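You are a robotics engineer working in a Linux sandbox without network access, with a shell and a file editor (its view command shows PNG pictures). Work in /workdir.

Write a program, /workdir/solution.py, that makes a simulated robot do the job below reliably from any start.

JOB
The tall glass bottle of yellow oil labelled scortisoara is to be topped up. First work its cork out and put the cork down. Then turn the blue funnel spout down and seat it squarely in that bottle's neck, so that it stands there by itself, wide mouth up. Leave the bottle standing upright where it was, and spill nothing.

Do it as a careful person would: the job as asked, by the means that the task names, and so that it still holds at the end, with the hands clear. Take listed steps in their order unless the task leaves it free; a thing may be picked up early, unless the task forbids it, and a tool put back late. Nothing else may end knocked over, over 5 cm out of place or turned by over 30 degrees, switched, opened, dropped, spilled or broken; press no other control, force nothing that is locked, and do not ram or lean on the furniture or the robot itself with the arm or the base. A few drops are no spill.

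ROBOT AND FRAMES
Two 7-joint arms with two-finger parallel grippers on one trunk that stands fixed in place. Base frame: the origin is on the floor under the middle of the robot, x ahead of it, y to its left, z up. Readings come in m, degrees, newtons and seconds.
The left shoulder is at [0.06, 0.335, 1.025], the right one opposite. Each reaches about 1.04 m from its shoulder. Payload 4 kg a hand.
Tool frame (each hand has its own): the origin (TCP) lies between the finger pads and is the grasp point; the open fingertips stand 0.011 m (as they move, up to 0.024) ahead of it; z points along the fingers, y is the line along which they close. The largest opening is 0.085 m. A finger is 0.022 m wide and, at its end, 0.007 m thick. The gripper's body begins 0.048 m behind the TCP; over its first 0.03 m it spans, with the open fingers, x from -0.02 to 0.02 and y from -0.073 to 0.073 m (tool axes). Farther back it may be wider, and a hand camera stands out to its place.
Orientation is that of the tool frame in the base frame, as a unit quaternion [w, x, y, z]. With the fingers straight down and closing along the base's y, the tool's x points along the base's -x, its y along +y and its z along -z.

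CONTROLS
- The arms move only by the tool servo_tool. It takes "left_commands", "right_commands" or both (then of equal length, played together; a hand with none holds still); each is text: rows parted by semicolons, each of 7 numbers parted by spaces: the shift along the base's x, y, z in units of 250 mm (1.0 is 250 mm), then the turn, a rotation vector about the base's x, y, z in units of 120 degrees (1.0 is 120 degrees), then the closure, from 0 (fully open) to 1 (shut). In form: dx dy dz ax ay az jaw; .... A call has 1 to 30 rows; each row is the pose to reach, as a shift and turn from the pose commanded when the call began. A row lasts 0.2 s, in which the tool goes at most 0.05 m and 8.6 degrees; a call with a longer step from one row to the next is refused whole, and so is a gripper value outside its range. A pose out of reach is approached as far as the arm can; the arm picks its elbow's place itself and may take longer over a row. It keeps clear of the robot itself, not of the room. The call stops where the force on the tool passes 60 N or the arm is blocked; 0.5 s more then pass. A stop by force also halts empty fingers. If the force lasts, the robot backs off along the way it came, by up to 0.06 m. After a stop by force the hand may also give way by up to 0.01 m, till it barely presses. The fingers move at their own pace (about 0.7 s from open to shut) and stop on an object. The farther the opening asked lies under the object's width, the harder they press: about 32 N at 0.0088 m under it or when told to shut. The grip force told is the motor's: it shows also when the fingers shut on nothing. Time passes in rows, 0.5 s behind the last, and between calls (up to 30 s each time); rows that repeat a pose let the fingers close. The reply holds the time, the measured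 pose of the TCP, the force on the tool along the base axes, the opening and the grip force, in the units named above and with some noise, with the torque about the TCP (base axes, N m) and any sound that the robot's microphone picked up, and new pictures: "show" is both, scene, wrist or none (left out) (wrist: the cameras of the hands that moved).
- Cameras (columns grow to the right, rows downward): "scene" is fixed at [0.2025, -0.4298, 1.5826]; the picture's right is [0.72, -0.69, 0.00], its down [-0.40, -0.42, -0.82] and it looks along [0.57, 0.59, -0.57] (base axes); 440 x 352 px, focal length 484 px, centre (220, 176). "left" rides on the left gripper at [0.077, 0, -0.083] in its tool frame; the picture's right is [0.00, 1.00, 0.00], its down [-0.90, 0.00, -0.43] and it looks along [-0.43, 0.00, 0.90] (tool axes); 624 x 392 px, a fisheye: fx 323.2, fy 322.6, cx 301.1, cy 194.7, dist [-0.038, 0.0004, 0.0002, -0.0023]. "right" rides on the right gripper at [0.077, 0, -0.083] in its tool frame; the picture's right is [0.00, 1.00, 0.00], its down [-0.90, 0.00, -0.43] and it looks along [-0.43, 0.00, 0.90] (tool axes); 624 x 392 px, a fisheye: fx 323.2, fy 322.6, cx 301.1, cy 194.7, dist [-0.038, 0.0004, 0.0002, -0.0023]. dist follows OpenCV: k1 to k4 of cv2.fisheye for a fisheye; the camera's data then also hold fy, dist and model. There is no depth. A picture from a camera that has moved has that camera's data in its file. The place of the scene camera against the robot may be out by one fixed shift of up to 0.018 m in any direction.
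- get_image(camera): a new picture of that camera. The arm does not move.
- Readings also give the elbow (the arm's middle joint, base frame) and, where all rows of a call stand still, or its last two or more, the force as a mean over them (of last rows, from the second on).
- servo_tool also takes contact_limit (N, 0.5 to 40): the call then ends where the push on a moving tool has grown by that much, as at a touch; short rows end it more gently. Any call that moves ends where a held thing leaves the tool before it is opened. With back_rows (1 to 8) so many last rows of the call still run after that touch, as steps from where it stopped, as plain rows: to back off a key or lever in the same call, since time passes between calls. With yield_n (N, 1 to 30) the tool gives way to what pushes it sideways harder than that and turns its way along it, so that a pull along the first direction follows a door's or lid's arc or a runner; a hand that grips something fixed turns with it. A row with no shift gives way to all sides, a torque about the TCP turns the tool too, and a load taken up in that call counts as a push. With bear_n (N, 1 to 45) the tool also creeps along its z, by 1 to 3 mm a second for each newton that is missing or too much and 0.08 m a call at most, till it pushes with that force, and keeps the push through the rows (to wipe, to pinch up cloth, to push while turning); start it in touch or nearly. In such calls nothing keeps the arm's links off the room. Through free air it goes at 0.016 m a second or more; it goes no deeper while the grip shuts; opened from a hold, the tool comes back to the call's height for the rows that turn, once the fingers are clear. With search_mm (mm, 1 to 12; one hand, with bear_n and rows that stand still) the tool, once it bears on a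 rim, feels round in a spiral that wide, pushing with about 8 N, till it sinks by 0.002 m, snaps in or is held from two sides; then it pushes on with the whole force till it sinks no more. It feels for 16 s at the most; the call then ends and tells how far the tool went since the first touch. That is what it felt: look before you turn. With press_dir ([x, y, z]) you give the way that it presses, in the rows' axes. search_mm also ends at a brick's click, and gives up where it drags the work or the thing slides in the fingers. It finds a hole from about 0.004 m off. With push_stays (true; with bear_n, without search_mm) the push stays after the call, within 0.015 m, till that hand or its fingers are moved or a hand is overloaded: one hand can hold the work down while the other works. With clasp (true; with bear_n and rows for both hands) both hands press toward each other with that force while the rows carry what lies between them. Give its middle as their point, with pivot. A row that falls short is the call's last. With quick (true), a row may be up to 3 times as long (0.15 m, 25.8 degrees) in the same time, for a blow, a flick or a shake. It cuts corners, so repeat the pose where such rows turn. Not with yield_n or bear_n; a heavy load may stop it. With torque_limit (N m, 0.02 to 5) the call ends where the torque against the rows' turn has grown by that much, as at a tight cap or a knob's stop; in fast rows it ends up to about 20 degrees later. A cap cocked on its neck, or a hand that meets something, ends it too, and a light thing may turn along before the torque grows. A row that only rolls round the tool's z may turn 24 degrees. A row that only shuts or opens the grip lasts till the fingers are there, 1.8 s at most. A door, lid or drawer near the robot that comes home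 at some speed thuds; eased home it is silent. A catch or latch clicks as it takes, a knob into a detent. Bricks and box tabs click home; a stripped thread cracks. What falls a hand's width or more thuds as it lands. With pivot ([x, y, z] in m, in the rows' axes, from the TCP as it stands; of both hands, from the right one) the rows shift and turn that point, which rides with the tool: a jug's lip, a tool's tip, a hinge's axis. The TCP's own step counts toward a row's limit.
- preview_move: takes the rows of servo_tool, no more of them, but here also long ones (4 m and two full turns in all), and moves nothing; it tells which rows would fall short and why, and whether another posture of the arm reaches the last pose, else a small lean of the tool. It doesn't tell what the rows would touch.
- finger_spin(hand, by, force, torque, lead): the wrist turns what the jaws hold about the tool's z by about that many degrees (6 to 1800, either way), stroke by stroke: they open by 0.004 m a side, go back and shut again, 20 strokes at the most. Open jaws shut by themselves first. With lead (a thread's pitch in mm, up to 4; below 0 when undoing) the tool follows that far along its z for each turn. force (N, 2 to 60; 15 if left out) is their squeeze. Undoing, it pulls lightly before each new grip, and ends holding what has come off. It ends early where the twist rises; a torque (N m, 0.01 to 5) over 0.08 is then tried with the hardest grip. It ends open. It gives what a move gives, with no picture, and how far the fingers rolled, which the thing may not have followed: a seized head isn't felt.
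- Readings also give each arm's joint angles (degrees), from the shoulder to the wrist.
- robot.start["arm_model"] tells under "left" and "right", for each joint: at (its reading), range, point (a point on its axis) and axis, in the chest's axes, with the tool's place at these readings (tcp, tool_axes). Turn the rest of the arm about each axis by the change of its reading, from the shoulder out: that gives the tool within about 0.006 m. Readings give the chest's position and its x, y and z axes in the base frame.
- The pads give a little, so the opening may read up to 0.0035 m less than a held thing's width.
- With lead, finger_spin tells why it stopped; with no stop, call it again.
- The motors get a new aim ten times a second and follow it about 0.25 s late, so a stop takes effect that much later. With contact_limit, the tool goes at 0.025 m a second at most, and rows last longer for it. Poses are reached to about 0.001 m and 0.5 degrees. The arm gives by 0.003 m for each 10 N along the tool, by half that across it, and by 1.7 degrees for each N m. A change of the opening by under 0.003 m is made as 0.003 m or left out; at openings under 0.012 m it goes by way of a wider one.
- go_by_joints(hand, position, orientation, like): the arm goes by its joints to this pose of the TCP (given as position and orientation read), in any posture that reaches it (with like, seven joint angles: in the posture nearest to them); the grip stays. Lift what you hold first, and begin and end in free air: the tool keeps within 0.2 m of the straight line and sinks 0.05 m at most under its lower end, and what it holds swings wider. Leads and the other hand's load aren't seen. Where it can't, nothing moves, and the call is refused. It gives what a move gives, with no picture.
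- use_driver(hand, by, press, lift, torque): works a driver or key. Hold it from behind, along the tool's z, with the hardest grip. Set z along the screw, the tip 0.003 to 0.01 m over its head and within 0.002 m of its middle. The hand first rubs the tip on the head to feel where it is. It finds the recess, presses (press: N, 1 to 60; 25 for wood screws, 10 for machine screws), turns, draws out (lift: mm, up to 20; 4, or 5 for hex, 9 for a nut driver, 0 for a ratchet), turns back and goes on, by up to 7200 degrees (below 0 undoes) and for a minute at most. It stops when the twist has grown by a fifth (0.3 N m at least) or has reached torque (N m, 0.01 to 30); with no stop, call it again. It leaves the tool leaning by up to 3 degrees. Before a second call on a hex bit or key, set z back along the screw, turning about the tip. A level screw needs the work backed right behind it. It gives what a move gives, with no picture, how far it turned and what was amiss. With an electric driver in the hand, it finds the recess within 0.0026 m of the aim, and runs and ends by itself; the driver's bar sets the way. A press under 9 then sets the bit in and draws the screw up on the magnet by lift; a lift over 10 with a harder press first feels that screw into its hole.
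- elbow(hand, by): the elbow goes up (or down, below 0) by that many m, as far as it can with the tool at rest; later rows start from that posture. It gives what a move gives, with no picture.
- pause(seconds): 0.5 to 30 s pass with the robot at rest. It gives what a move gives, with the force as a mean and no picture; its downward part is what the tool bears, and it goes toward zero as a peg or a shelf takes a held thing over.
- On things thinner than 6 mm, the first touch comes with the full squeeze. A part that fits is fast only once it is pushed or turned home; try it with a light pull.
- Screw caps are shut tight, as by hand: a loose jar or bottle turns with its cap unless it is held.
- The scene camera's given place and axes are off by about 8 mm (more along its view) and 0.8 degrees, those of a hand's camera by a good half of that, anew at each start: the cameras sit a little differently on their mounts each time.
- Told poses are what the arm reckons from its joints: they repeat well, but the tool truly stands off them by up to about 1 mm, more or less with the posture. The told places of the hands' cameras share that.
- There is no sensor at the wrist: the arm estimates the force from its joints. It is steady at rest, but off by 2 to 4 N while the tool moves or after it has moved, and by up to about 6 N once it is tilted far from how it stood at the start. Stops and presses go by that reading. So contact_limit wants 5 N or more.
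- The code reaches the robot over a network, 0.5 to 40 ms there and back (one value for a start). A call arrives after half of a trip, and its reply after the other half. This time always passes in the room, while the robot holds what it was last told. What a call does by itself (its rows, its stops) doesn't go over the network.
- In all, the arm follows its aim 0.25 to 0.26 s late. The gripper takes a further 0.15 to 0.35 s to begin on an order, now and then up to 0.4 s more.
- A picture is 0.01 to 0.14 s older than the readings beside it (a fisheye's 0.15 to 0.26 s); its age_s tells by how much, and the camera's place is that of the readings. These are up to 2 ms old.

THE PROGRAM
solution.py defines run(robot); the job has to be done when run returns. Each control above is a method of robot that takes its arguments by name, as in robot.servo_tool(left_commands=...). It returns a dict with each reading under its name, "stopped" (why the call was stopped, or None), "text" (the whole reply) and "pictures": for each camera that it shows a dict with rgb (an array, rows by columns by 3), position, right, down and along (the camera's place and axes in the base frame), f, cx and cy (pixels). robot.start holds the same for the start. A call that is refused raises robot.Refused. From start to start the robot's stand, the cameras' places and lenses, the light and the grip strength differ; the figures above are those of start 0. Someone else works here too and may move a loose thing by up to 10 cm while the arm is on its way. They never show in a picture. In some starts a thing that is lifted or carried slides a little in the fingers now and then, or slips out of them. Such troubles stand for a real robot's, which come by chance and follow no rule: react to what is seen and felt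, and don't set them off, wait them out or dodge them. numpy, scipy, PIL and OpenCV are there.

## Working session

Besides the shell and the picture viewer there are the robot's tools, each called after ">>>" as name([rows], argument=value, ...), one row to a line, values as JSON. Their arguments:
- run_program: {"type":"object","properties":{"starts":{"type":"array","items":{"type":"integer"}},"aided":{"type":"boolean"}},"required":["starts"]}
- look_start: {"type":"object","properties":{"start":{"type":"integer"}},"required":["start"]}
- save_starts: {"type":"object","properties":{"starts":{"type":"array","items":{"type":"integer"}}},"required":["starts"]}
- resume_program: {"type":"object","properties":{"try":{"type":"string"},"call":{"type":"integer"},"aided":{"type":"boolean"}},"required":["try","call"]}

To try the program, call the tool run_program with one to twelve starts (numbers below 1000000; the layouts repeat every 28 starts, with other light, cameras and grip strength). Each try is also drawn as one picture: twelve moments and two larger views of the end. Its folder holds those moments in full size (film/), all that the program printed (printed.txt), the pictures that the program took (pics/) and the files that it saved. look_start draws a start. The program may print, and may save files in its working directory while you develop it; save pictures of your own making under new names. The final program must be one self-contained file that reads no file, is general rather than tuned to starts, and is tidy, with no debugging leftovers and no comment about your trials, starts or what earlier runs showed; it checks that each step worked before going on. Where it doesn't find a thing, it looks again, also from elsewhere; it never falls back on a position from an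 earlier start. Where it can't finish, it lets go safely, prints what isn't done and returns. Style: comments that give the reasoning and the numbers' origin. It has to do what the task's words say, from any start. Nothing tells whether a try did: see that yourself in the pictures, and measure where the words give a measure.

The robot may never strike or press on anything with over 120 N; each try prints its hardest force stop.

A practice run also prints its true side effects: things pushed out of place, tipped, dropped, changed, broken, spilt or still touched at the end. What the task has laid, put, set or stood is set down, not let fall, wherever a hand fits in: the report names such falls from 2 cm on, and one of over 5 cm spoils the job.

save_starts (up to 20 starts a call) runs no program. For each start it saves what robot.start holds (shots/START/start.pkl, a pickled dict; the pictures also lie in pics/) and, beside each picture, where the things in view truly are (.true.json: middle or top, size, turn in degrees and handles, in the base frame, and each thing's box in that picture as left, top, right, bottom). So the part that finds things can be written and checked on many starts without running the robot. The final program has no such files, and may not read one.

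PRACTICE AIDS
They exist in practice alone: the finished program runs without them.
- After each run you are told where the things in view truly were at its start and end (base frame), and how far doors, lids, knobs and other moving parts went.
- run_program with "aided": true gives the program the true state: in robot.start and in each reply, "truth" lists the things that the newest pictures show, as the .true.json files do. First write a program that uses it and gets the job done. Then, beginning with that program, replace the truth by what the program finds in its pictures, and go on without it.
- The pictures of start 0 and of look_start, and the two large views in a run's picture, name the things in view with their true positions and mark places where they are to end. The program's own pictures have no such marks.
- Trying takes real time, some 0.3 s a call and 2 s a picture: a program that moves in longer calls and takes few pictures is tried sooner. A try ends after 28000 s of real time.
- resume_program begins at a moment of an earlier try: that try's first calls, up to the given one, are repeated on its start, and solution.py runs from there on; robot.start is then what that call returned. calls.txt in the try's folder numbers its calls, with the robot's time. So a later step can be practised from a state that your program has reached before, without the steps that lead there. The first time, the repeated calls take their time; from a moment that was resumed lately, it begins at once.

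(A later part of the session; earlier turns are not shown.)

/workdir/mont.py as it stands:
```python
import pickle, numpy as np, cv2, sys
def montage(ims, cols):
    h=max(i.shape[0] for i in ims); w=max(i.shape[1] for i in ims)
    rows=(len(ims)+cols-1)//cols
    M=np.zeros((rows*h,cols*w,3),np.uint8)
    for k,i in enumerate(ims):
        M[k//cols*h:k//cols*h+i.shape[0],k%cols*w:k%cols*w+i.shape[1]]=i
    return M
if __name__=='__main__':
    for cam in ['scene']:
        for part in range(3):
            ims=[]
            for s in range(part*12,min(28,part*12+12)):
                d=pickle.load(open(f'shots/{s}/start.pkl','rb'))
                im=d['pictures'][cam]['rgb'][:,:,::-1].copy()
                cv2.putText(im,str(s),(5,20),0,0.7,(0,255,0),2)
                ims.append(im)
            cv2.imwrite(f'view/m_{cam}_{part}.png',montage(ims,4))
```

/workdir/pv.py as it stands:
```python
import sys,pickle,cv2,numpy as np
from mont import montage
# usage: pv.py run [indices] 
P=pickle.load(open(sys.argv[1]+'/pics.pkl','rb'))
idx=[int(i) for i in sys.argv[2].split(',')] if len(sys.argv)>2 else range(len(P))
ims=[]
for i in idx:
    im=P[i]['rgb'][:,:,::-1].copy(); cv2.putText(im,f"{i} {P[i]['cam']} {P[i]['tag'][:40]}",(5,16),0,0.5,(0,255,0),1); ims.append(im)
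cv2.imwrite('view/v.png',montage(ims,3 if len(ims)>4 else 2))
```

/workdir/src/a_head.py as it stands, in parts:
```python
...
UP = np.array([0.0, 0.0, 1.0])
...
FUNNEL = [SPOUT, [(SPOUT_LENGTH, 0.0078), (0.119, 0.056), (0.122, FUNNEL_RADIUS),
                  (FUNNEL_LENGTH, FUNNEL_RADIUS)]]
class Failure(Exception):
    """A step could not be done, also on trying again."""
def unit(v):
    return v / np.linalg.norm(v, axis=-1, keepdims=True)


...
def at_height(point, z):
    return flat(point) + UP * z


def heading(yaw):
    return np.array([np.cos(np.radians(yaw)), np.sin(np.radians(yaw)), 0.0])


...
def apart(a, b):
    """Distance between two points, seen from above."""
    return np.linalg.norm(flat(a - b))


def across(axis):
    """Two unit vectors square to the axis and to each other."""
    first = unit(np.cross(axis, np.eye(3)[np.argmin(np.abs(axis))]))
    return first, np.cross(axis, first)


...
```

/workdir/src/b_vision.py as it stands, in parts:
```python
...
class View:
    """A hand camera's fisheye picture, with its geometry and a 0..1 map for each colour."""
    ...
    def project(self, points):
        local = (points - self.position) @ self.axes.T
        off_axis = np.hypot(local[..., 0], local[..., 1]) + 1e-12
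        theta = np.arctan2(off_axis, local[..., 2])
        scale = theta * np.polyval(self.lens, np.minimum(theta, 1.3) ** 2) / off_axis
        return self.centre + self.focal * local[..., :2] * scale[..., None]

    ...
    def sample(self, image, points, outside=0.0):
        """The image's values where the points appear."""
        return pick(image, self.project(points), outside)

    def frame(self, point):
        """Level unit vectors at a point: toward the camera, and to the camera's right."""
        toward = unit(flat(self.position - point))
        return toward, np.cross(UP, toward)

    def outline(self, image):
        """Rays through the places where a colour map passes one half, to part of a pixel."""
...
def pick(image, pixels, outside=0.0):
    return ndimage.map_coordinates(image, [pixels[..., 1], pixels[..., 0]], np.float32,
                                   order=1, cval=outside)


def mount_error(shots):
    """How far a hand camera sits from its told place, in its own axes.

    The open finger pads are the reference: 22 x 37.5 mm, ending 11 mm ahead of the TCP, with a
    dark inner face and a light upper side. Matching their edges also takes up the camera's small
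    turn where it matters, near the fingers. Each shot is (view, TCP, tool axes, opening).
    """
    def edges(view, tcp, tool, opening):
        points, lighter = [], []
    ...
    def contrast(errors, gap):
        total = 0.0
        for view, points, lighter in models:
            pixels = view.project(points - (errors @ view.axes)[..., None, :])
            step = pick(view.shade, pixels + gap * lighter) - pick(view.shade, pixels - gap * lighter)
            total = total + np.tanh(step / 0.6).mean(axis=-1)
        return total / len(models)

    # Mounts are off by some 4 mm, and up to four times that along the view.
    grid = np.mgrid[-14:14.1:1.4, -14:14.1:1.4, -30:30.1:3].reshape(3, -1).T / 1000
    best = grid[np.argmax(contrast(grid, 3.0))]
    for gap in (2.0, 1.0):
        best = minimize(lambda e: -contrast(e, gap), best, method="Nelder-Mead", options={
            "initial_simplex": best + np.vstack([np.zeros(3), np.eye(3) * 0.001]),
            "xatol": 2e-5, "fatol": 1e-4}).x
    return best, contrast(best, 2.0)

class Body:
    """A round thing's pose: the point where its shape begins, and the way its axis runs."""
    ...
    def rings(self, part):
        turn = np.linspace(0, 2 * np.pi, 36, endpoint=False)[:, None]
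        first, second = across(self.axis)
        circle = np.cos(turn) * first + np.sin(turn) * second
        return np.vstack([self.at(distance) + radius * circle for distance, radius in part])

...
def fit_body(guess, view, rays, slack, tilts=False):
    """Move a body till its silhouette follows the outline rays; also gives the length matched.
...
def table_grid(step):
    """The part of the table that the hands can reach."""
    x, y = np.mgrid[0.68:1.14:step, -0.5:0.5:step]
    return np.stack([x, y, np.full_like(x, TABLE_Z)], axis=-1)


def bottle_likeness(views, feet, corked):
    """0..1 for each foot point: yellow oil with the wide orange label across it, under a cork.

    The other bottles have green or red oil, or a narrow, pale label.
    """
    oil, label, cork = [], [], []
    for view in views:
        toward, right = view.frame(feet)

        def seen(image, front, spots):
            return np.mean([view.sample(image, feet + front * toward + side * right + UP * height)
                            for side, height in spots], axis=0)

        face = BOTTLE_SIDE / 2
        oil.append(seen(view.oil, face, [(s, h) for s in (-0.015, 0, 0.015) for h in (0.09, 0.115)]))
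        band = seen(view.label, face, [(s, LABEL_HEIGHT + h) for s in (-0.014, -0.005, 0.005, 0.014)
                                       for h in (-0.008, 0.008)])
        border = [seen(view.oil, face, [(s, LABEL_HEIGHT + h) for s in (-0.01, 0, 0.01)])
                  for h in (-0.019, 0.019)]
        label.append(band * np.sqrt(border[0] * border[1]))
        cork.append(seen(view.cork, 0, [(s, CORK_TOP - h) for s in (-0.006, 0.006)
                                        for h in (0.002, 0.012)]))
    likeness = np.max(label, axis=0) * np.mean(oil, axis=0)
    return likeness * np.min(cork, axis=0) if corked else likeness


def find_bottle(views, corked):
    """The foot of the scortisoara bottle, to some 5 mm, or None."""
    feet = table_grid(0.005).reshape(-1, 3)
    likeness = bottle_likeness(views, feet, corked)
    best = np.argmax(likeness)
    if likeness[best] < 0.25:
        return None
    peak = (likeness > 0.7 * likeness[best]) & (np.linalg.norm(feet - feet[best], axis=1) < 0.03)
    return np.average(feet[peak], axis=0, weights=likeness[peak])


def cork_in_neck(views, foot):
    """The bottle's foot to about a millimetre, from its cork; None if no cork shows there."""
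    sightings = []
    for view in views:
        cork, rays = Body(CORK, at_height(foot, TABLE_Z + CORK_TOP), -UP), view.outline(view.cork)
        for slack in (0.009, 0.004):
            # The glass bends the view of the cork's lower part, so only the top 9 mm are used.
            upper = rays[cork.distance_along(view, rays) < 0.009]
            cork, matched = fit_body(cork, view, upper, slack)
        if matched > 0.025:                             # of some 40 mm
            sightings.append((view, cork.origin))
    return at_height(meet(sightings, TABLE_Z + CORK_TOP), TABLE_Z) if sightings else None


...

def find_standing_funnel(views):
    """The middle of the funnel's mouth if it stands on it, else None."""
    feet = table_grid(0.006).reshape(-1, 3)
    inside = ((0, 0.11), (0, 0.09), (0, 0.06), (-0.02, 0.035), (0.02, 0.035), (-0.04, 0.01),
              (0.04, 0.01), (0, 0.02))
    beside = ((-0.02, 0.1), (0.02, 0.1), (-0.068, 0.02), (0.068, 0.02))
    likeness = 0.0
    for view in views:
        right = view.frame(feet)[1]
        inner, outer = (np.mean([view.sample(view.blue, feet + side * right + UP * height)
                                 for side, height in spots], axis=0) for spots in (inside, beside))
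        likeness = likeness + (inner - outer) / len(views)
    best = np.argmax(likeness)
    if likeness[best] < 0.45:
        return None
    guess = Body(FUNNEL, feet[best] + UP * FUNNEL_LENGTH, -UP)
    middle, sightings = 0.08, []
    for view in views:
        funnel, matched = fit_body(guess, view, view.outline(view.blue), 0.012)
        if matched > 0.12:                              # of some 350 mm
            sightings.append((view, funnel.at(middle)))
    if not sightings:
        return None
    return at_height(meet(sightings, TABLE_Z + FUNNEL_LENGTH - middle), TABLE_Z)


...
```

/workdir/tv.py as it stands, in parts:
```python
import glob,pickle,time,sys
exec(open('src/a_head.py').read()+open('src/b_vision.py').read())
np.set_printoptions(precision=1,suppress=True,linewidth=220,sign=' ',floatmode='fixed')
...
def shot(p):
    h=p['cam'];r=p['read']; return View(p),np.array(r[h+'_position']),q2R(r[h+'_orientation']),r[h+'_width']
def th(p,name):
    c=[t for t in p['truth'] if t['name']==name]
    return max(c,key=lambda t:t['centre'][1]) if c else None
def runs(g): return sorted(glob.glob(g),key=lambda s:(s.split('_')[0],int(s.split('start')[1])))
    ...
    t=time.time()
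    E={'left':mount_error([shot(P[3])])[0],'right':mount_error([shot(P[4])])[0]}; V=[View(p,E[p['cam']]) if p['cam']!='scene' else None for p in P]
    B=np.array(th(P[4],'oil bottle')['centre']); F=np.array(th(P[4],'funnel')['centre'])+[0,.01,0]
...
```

View /workdir/view/v.png

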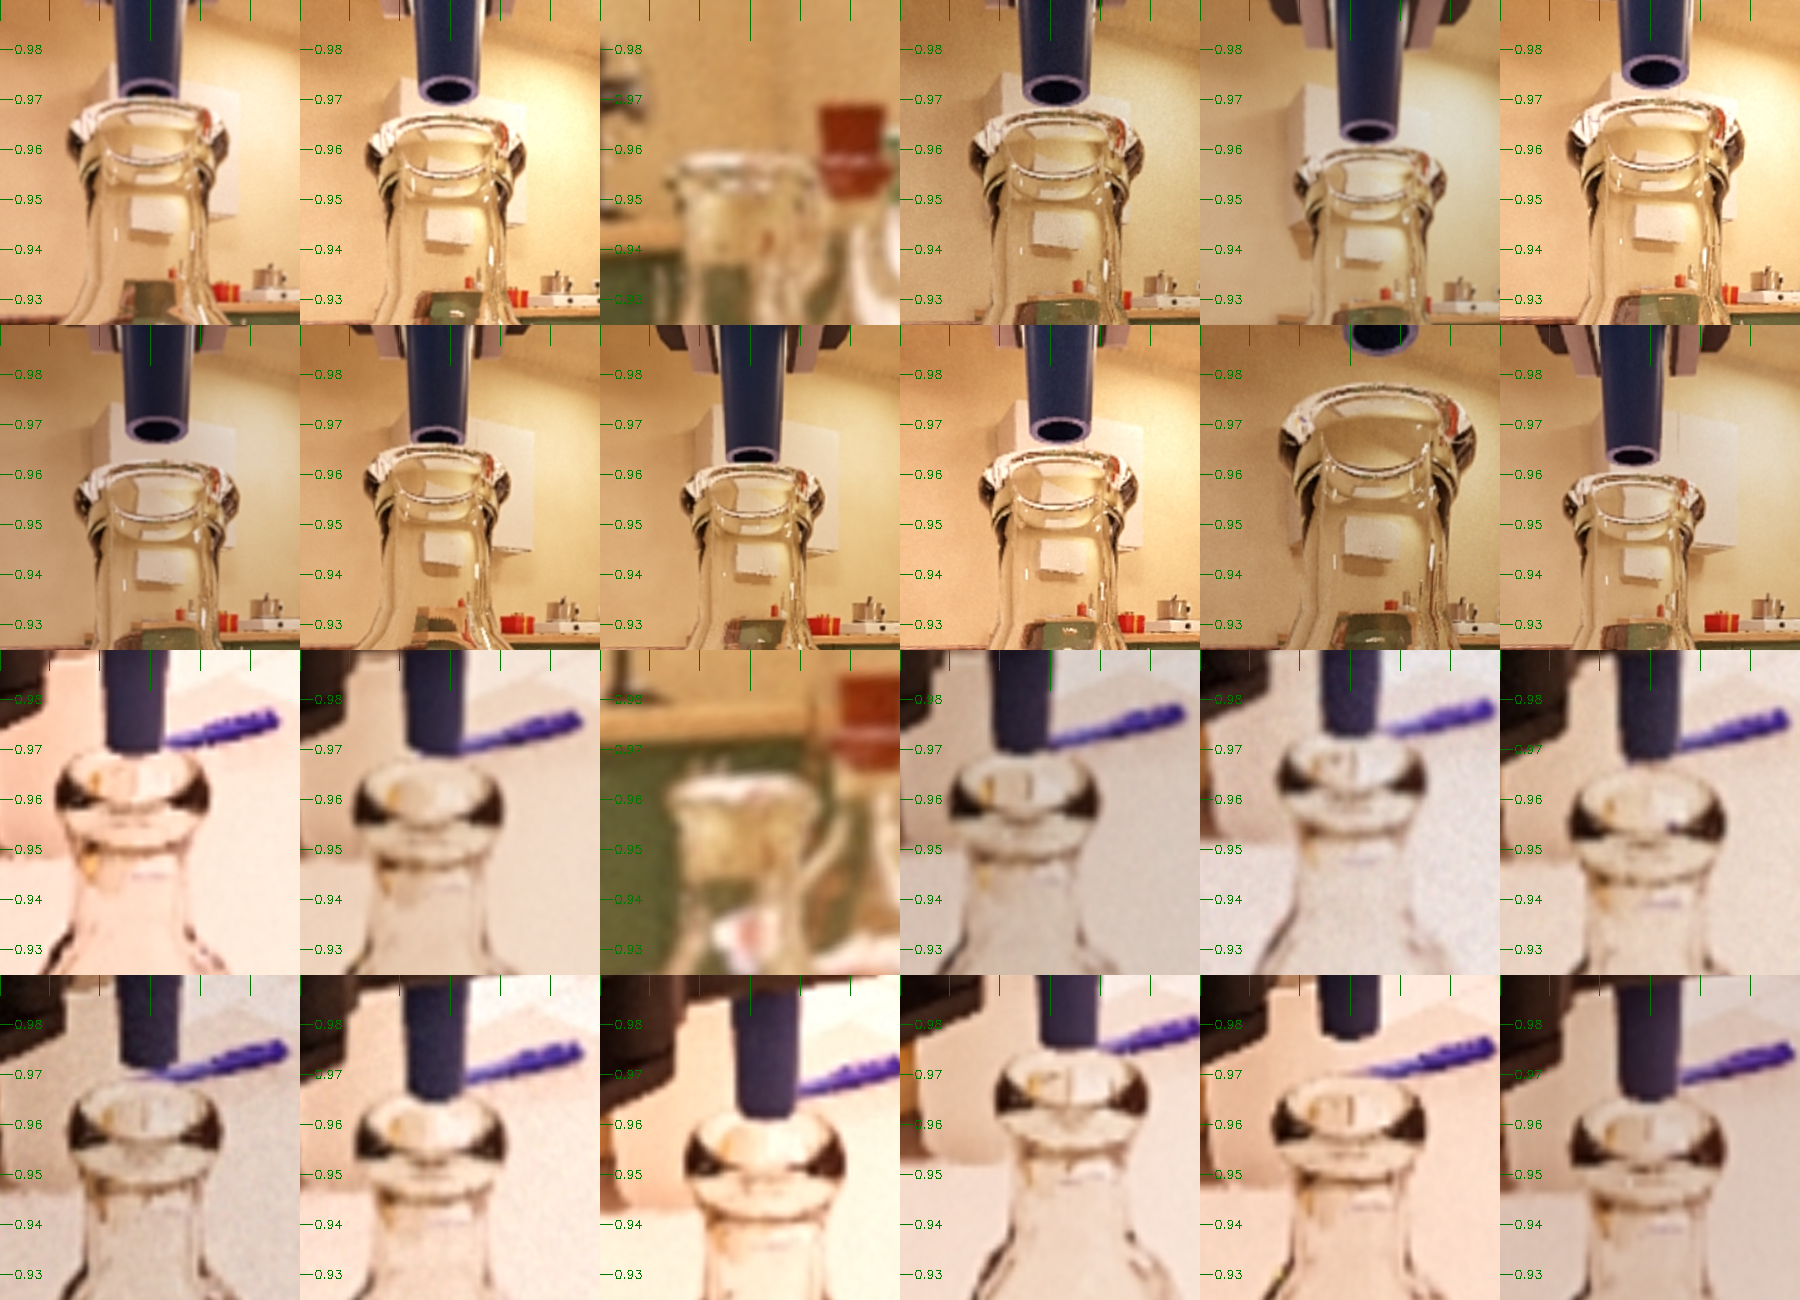

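```bash
cd /workdir && ls runs && python3 pv.py runs/011_start3 3,4,5,6,7,8,9,10,11
```

```text
003_start17
004_start1
005_start1
006_start1
007_start1
008_start1
009_start1
010_start1
011_start0
011_start10
011_start11
011_start12
011_start2
011_start3
011_start4
011_start5
011_start6
011_start7
011_start8
011_start9
```

View /workdir/view/v.png

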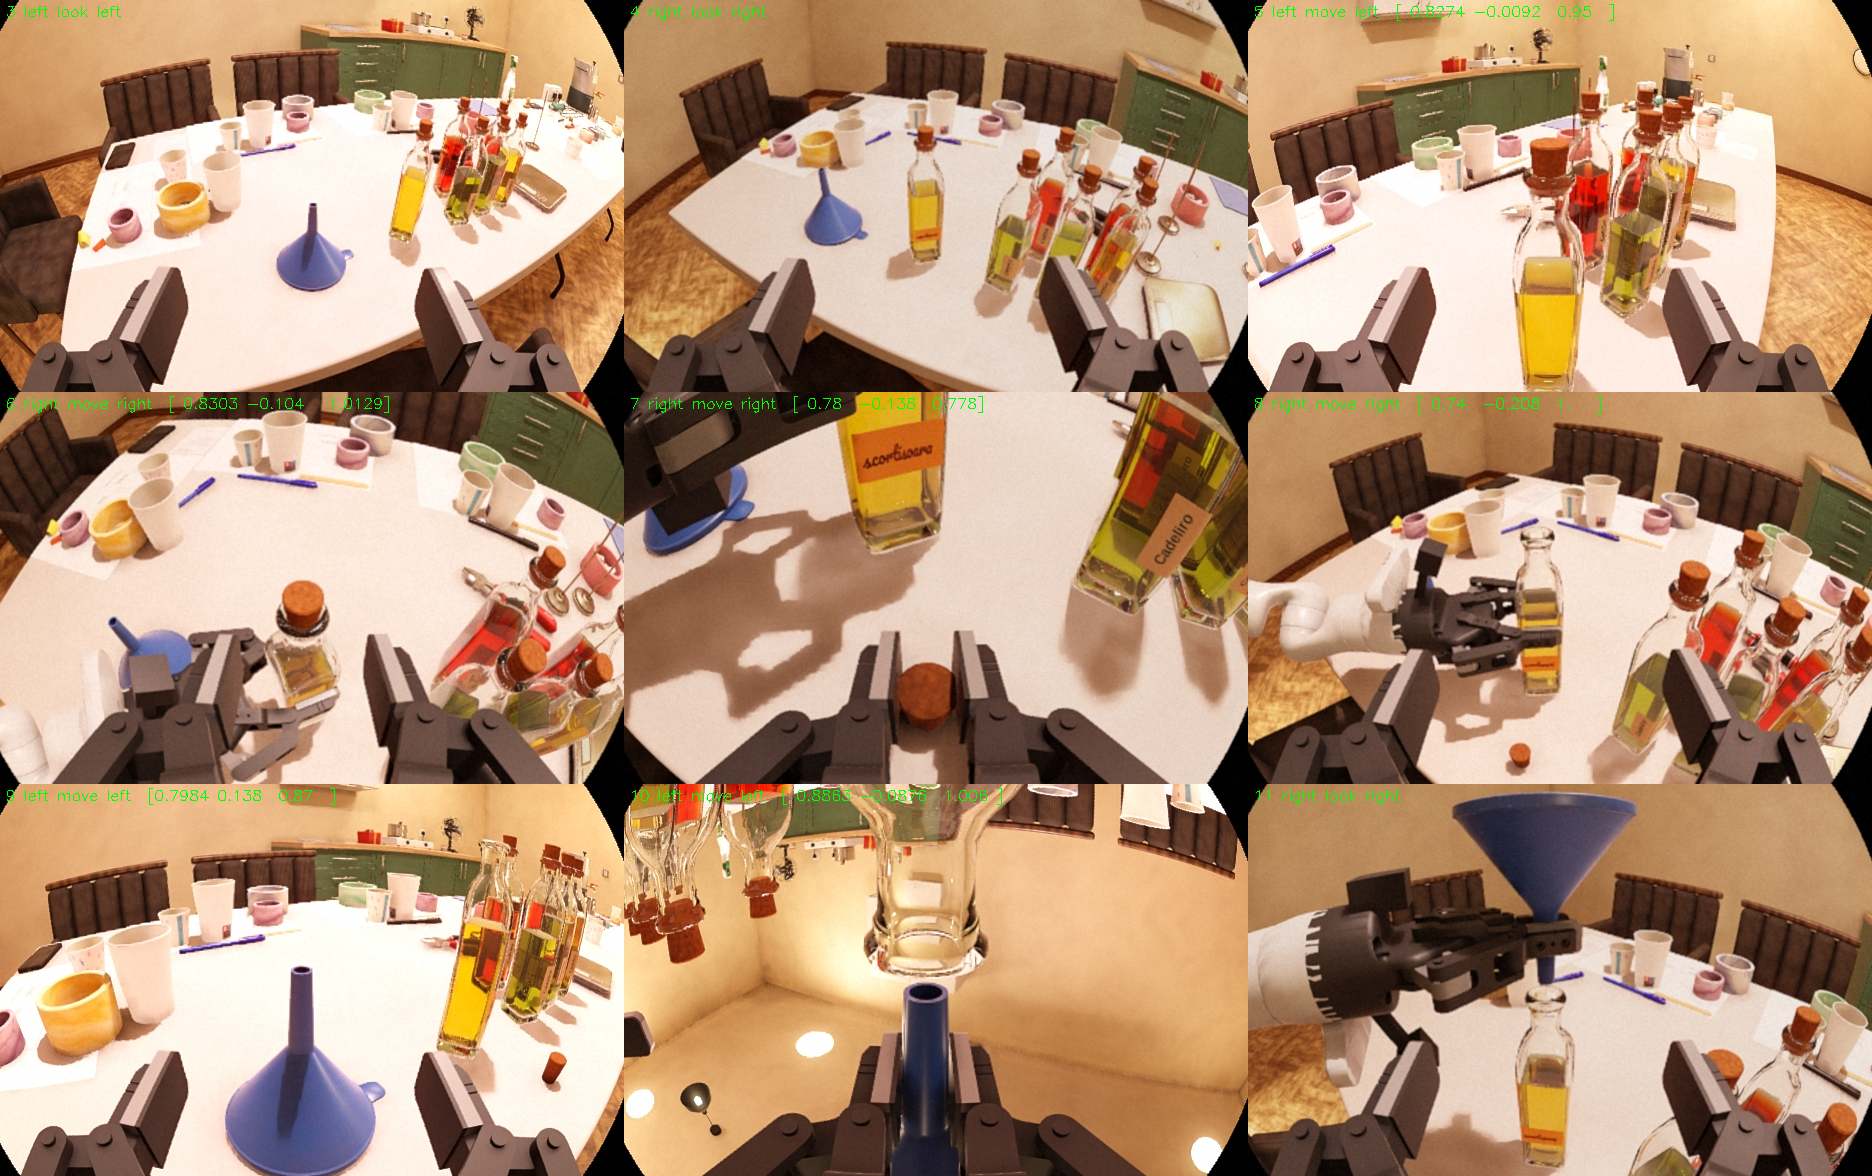

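```bash
cd /workdir && cat > t1.py <<'E'
from tv import *
P=pickle.load(open('runs/011_start3/pics.pkl','rb'))
E=mount_error([shot(P[3])])[0]
v=View(P[9],E)
F=at_height(np.array(th(P[9],'funnel')['centre'])+[0,.01,0],.75)
right=v.frame(F)[1]
inside = ((0, 0.11), (0, 0.09), (0, 0.06), (-0.02, 0.035), (0.02, 0.035), (-0.04, 0.01),(0.04, 0.01), (0, 0.02))
beside = ((-0.02, 0.1), (0.02, 0.1), (-0.068, 0.02), (0.068, 0.02))
print([(v.project(F+s*right+UP*h), v.sample(v.blue,(F+s*right+UP*h)[None])) for s,h in inside+beside])
g=Body(FUNNEL,F+UP*.125,-UP)
b,m=fit_body(g,v,v.outline(v.blue),.012); print((b.origin-g.origin)*1e3,m*1e3)
print(find_standing_funnel([v]))
E
python3 t1.py
```

```text
[(array([ 300.8,  211.7]), array([ 1.0], dtype=float32)), (array([ 300.7,  241.2]), array([ 1.0], dtype=float32)), (array([ 300.5,  279.3]), array([ 1.0], dtype=float32)), (array([ 271.8,  305.5]), array([ 1.0], dtype=float32)), (array([ 329.2,  305.7]), array([ 1.0], dtype=float32)), (array([ 247.3,  327.2]), array([ 1.0], dtype=float32)), (array([ 353.5,  327.6]), array([ 1.0], dtype=float32)), (array([ 300.4,  320.0]), array([ 1.0], dtype=float32)), (array([ 266.4,  226.6]), array([ 0.0], dtype=float32)), (array([ 335.1,  226.8]), array([ 0.0], dtype=float32)), (array([ 209.3,  316.1]), array([ 0.0], dtype=float32)), (array([ 391.5,  316.7]), array([ 0.0], dtype=float32))]
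[ 3.6 -1.8 -1.0] 212.43865418771583
None
```

```bash
cd /workdir && python3 - <<'E'
s=open('src/b_vision.py').read()
old=s[s.index('def find_standing_funnel'):s.index('    guess = Body(FUNNEL, feet[best]')]
new='''def find_standing_funnel(views):
    """The middle of the funnel's mouth if it stands on it, else None."""
    feet = table_grid(0.005).reshape(-1, 3)
    # Spots just inside and just outside its silhouette: toward the camera, sideways, up.
    inside = ((0, 0, 0.118), (0, 0, 0.09), (0, 0, 0.06), (0, -0.025, 0.035), (0, 0.025, 0.035),
              (0, -0.048, 0.005), (0, 0.048, 0.005), (0.048, 0, 0.005))
    outside = ((0, 0, 0.14), (0, -0.015, 0.11), (0, 0.015, 0.11), (0, -0.068, 0.005),
               (0, 0.068, 0.005), (0.07, 0, 0))
    likeness = 0.0
    for view in views:
        toward, right = view.frame(feet)
        inner, outer = (np.mean([view.sample(view.blue, feet + front * toward + side * right + UP * up)
                                 for front, side, up in spots], axis=0) for spots in (inside, outside))
        likeness = likeness + (inner - outer) / len(views)
    foot = peak(feet, likeness, 0.45)
    if foot is None:
        return None
'''
s=s.replace(old,new).replace('guess = Body(FUNNEL, feet[best] + UP','guess = Body(FUNNEL, foot + UP')
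old=s[s.index('    likeness = bottle_likeness(views, feet, corked)'):s.index('def cork_in_neck')]
s=s.replace(old,'    return peak(feet, bottle_likeness(views, feet, corked), 0.25)\n\n\n')
s=s.replace('def bottle_likeness','''def peak(points, likeness, least):
    """The middle of the best patch of points, or None if none is alike enough."""
    best = np.argmax(likeness)
    if likeness[best] < least:
        return None
    patch = ((likeness > 0.85 * likeness[best])
             & (np.linalg.norm(points - points[best], axis=1) < 0.03))
    return np.average(points[patch], axis=0, weights=likeness[patch])


def bottle_likeness''')
open('src/b_vision.py','w').write(s)
E
time python3 tv.py
```

```text
start0  [ 0.5 -2.7  4.7] [ 1.5  4.0  6.8] lk 0.78 0.02 0.99 0.07 [-4.5  0.2] L [ 0.4 -1.9] near [-0.6 -0.3] 208.0 fun [-0.2  3.0] [ 5.7 -3.5] tip [-0.9  0.8  2.5] [ 0.8 -0.1] lip [-1.8  1.5  0.0] ['0.71', '0.93']
start2  [ 5.0  4.3  1.6] [ 1.1  6.5  2.3] lk 0.55 0.03 0.94 0.02 [ 0.8  1.3] L [-0.5  1.9] near [-1.3  0.1] 222.0 fun [ 5.1  1.5] [ 1.5  0.1] tip [ 3.3  0.8  1.5] [-0.0 -0.6] lip [ 1.6  0.2 -0.3] ['0.57', '0.71']
start3  [-1.1 -3.7 10.2] [-0.6 -0.8  8.4] lk 0.46 0.03 0.88 0.09 [-3.4  2.2] L [-2.6  3.3] near [ 0.7  1.4] 219.0 fun [-1.3  1.4] [ 2.6 -1.4] tip [-0.1 -2.5  1.5] [ 0.4  1.1] lip [-2.3 -1.3  0.1] ['0.76', '0.83']
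start4  [-1.0  1.5  6.4] [ 0.3  3.7  7.1] lk 0.64 0.03 0.97 0.07 [-0.4  0.9] L [ 8.0 -8.2] near [-2.0 -0.1] 216.0 fun [ 0.6 -1.0] [ 2.4 -0.4] tip [-0.6 -1.4  0.1] [ 0.3  0.4] lip [-2.6 -1.4 -1.5] ['0.64', '0.88']
start5  [-2.4  1.0 -4.2] [ 2.4  0.3  3.4] lk 0.95 0.04 1.00 0.04 [-0.6  1.5] L [ 1.4 -1.3] near [-2.1 -0.3] 212.0 fun [ 0.7  3.5] [ 5.3 -0.4] tip [-1.0  0.4  2.7] [-0.4 -0.8] lip [-2.0  1.1  0.1] ['0.77', '0.85']
start6  [ 0.4  4.2 -4.1] [-2.0  0.1 14.2] lk 0.50 0.08 0.75 0.20 [-2.5 -1.7] L [ 0.5 -0.2] near [-2.3 -1.7] 220.0 fun [-0.5 -2.2] [-1.4  0.6] tip [ 0.4  0.4  4.4] [-1.6  0.3] lip [-0.9 -0.2 -0.2] ['0.69', '0.87']
start7  [-1.3  0.5  3.6] [-1.6  6.2  7.4] lk 0.86 0.05 0.99 0.09 [ 6.0 -1.1] L [ 2.1 -3.0] near [ 2.7 -1.0] 217.0 fun [ 6.0  0.4] [ 1.9  0.0] tip [ 2.1 -3.3  3.2] [ 0.4  0.6] lip [ 0.6 -3.5  1.2] ['0.80', '0.89']
start8  [ 7.9 -7.7 15.5] [-0.4  3.3  7.4] lk 0.85 0.03 1.00 0.06 [ 0.7 -0.9] L [ 1.5 -3.1] near [-1.4  0.3] 216.0 fun [ 4.2  2.5] [-0.6 -0.8] tip [ 1.0  2.4 -0.4] [ 0.3 -0.2] lip [ 0.9  3.6 -0.8] ['0.67', '0.89']
start9  [-5.4  5.0 -5.4] [-0.3 -0.5  7.4] lk 0.84 0.03 0.99 0.06 [ 0.0  0.9] L [ 3.9 -3.9] near [-0.6  1.1] 214.0 fun [-1.1  1.5] [-0.9  0.4] tip [-0.3 -2.0  1.4] [ 0.3  1.3] lip [-1.9 -1.2 -1.1] ['0.69', '0.81']
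start10 [ 0.2 -0.9  3.1] [ 4.2 -0.1  1.7] lk 0.46 0.03 1.00 0.08 [-0.4  0.7] L [-0.4  2.1] near [ 3.9  3.1] 215.0 fun [-0.2  1.3] [-1.0  1.6] tip [ 2.5  0.1  2.0] [ 0.7  0.7] lip [ 0.5  1.0  0.2] ['0.78', '0.84']
start11 [ 0.6 -0.2 -0.7] [ 1.2 -0.9  1.9] lk 0.80 0.05 0.98 0.08 [ 0.8 -3.5] L None near [ 0.5 -1.0] 214.0 fun [ 1.6 -2.8] [-1.7  1.1] tip [ 0.4  0.2  3.7] [-0.0  0.3] lip [-0.2 -0.4 -0.2] ['0.71', '0.81']
start12 [ 3.3 -1.8 10.2] [ 6.0  1.5  2.9] lk 0.51 0.03 1.00 0.04 [ 4.6 -0.9] L [ 1.6 -1.5] near [ 0.6 -1.3] 211.0 fun [ 4.7  2.1] [ 0.8  0.5] tip [ 2.9  1.5  2.1] [ 0.4  0.6] lip [ 1.7  1.6  0.3] ['0.75', '0.77']
real	0m20.767s
user	0m23.870s
sys	0m0.479s
```

```bash
cd /workdir && cat > src/c_arms.py <<'E'


# ---------------------------------------------------------------------------------------------
# Moving
# ---------------------------------------------------------------------------------------------

def turn(axis, degrees):
    return Rotation.from_rotvec(np.asarray(axis) * degrees, degrees=True).as_matrix()


def pointing(yaw, pitch=0.0, roll=0.0):
    """Tool axes with the fingers along yaw and dipped by pitch. At roll 0 the camera is on top."""
    level = np.array([[0, 0, 1], [0, -1, 0], [1, 0, 0]])
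    return Rotation.from_euler("ZYX", [yaw, pitch, roll], degrees=True).as_matrix() @ level


class Arm:
    """One arm. It keeps the pose last commanded, from which the rows of a call count."""

    def __init__(self, robot, name):
        self.robot, self.name = robot, name
        self.note(robot.start)
        self.position, self.tool = self.tcp, self.axes
        self.opening = OPEN
        self.mount_error = np.zeros(3)

    def note(self, reply):
        self.tcp = np.array(reply[self.name + "_position"])
        self.axes = Rotation.from_quat(np.roll(reply[self.name + "_orientation"], -1)).as_matrix()
        self.width = reply[self.name + "_width"]
        self.joints = reply[self.name + "_joint angles"]

    def follow(self, poses, **options):
        """Run through (position, tool axes) poses; False if the hand was stopped or fell short."""
        rows = [[*(position - self.position) / 0.25,
                 *Rotation.from_matrix(tool @ self.tool.T).as_rotvec(degrees=True) / 120,
                 1 - self.opening / OPEN] for position, tool in poses]
        text = "; ".join(" ".join(f"{number:.5f}" for number in row) for row in rows)
        reply = self.robot.servo_tool(**{self.name + "_commands": text}, show="none", **options)
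        self.note(reply)
        arrived = not reply["stopped"] and np.linalg.norm(self.tcp - poses[-1][0]) < 0.01
        self.position, self.tool = poses[-1] if arrived else (self.tcp, self.axes)
        return arrived

    def reach(self, position=None, tool=None, step=0.04, **options):
        """Go straight to a pose, by so many m (and up to 7 degrees) a row; True if it got there."""
        shift = np.zeros(3) if position is None else position - self.position
        twist = Rotation.from_matrix(np.eye(3) if tool is None else tool @ self.tool.T)
        count = np.ceil(max(np.linalg.norm(shift) / step, np.degrees(twist.magnitude()) / 7, 1))
        poses = [(self.position + shift * part, turn(twist.as_rotvec(), np.degrees(part)) @ self.tool)
                 for part in np.arange(1, count + 1) / count]
        return all(self.follow(poses[first:first + 30], **options)
                   for first in range(0, len(poses), 30))

    def move(self, position=None, tool=None, step=0.04):
        """As reach, through free air, where nothing may be in the way."""
        if not self.reach(position, tool, step):
            raise Failure(f"the {self.name} arm could not get where it had to go")

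    def back_off(self, distance):
        self.move(self.position - distance * self.tool[:, 2], step=0.02)

    def travel(self, position, tool):
        """Go to a pose by way of a height at which the hand clears everything on the table."""
        if self.position[2] < CLEAR_Z - 0.005:
            self.move(at_height(self.position, CLEAR_Z))
        self.move(at_height(position, max(position[2], CLEAR_Z)), tool)
        if position[2] < CLEAR_Z:
            self.move(position)

    def swing(self, position, tool):
        """Go to a pose in free air with the elbow up and the wrist in the middle of its ranges."""
        quaternion = np.roll(Rotation.from_matrix(tool).as_quat(), 1)
        self.note(self.robot.go_by_joints(hand=self.name, position=list(map(float, position)),
                                          orientation=list(map(float, quaternion)),
                                          like=[20, 37, 1, 132, -4, -69, 0]))
        if np.linalg.norm(self.tcp - position) > 0.01:
            raise Failure(f"the {self.name} arm was stopped on its way to the table")
        self.position, self.tool = position, tool

    def grip(self, opening):
        """Open or shut to that width, and wait for the fingers, which begin up to 0.75 s late."""
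        self.opening = opening
        self.follow([(self.position, self.tool)] * 4)

    def holds(self, size):
        """Whether the shut fingers stand a thing's width apart. The pads give by up to 3.5 mm."""
        return self.opening == SHUT and size - 0.007 < self.width < size + 0.005

    def picture(self):
        # Pictures are up to 0.26 s older than the pose told with them, so the arm rests first.
        self.note(self.robot.pause(seconds=0.5))
        return self.robot.get_image(camera=self.name)["pictures"][self.name]

    def look(self):
        return View(self.picture(), self.mount_error)

    def calibrate(self):
        """Find the camera's true place from the open fingers; gives the view it was found in."""
        picture = self.picture()
        error, contrast = mount_error(View(picture), self.tcp, self.axes, self.width)
        if contrast > 0.4:                              # 0.7 when all edges are matched
            self.mount_error = error
        return View(picture, self.mount_error)
E
python3 - <<'E'
s=open('/workdir/src/b_vision.py').read()
old=s[s.index('def mount_error'):s.index('    # Mounts are off by')]
new='''def mount_error(view, tcp, tool, opening):
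    """How far a hand camera sits from its told place, in its own axes, and how well that fits.

    The open finger pads are the reference: 22 x 37.5 mm, ending 11 mm ahead of the TCP, with a
    dark inner face and a light upper side. Matching their edges also takes up the camera's small
    turn where it matters, near the fingers.
    """
    points, lighter = [], []
    for side in (-1, 1):
        y = side * opening / 2
        # Each edge: its two ends and the way to its lighter side, in tool axes; how many points.
        for start, end, light, count in (
                ((-0.008, y, 0.011), (0.008, y, 0.011), (0, 0, 1), 8),                  # pad's end
                ((-0.011, y, -0.02), (-0.011, y, 0.007), (-1, 0, 0), 10),               # underside
                ((0.011, y + side * 0.0009, -0.022), (0.011, y + side * 0.0009, 0.007),
                 (0, side, 0), 10),                                                     # upper side
                ((0.011, y + side * 0.002, -0.0265), (0.011, y + side * 0.006, -0.0265),
                 (0, 0, 1), 6)):                                                        # its root
            line = tcp + np.linspace(start, end, count) @ tool.T
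            along = unit(view.project(line[-1]) - view.project(line[0]))
            normal = np.array([-along[1], along[0]])
            towards = view.project(line[0] + 0.001 * tool @ light) - view.project(line[0])
            points.append(line)
            lighter.append(np.tile(normal * np.sign(normal @ towards), (count, 1)))
    points, lighter = np.vstack(points), np.vstack(lighter)

    def contrast(errors, gap):
        pixels = view.project(points - (errors @ view.axes)[..., None, :])
        step = pick(view.shade, pixels + gap * lighter) - pick(view.shade, pixels - gap * lighter)
        return np.tanh(step / 0.6).mean(axis=-1)

'''
s=s.replace(old,new)
s=s.replace('''        turn = np.linspace(0, 2 * np.pi, 36, endpoint=False)[:, None]
        first, second = across(self.axis)
        circle = np.cos(turn) * first + np.sin(turn) * second''','''        angles = np.linspace(0, 2 * np.pi, 36, endpoint=False)[:, None]
        first, second = across(self.axis)
        circle = np.cos(angles) * first + np.sin(angles) * second''')
s+='''

def free_spot(views, wanted):
    """The place nearest to the wanted one with a hand's breadth of bare table round it, or None.

    A spot that one camera can't see, behind something tall, another one usually can.
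    """
    step = 0.005
    points = table_grid(step)
    bare = np.max([view.sample(np.float32(view.table), points) for view in views], axis=0) > 0.5
    room = ndimage.distance_transform_edt(np.pad(ndimage.median_filter(bare, 3), 1))[1:-1, 1:-1]
    spots = points[room * step > 0.06]
    return spots[np.argmin(np.linalg.norm(spots - wanted, axis=1))] if len(spots) else None
'''
open('/workdir/src/b_vision.py','w').write(s)
s=open('/workdir/tv.py').read()
s=s.replace('mount_error([shot(P[3])])','mount_error(*shot(P[3]))').replace('mount_error([shot(P[4])])','mount_error(*shot(P[4]))')
open('/workdir/tv.py','w').write(s)
E
cat > t1.py <<'E'
from tv import *
from mont import montage
ims=[]
for r in runs('runs/011*'):
    P=pickle.load(open(r+'/pics.pkl','rb'))
    E={'left':mount_error(*shot(P[3]))[0],'right':mount_error(*shot(P[4]))[0]}; V=[View(p,E[p['cam']]) if p['cam']!='scene' else None for p in P]
    B=at_height(th(P[4],'oil bottle')['centre'],.75)
    pts=table_grid(.005); bare=np.max([v.sample(np.float32(v.table),pts) for v in V[3:6]],axis=0)>.5
    sp=free_spot(V[3:6],B+.12*heading(205)); print(r,(sp-B)*1e3)
    im=np.uint8(bare[...,None]*[200,200,200]); i=np.unravel_index(np.argmin(np.linalg.norm(pts-sp,axis=-1)),bare.shape); im[i]=(0,0,255)
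    ims.append(cv2.resize(im[::-1,::-1],None,fx=2.4,fy=2.4,interpolation=0))
cv2.imwrite('view/v.png',montage(ims,3))
E
python3 t1.py
```

```text
runs/011_start0 [-109.0  -52.0    0.0]
runs/011_start2 [-109.0  -52.0    0.0]
runs/011_start3 [-109.0  -52.0    0.0]
runs/011_start4 [-109.0  -52.0    0.0]
runs/011_start5 [-109.0  -52.0    0.0]
runs/011_start6 [-109.0  -52.0    0.0]
runs/011_start7 [-109.0  -52.0    0.0]
runs/011_start8 [-109.0  -52.0    0.0]
runs/011_start9 [-109.0  -52.0    0.0]
runs/011_start10 [-109.0  -52.0    0.0]
runs/011_start11 [-109.0  -52.0    0.0]
runs/011_start12 [-109.0  -52.0    0.0]
```

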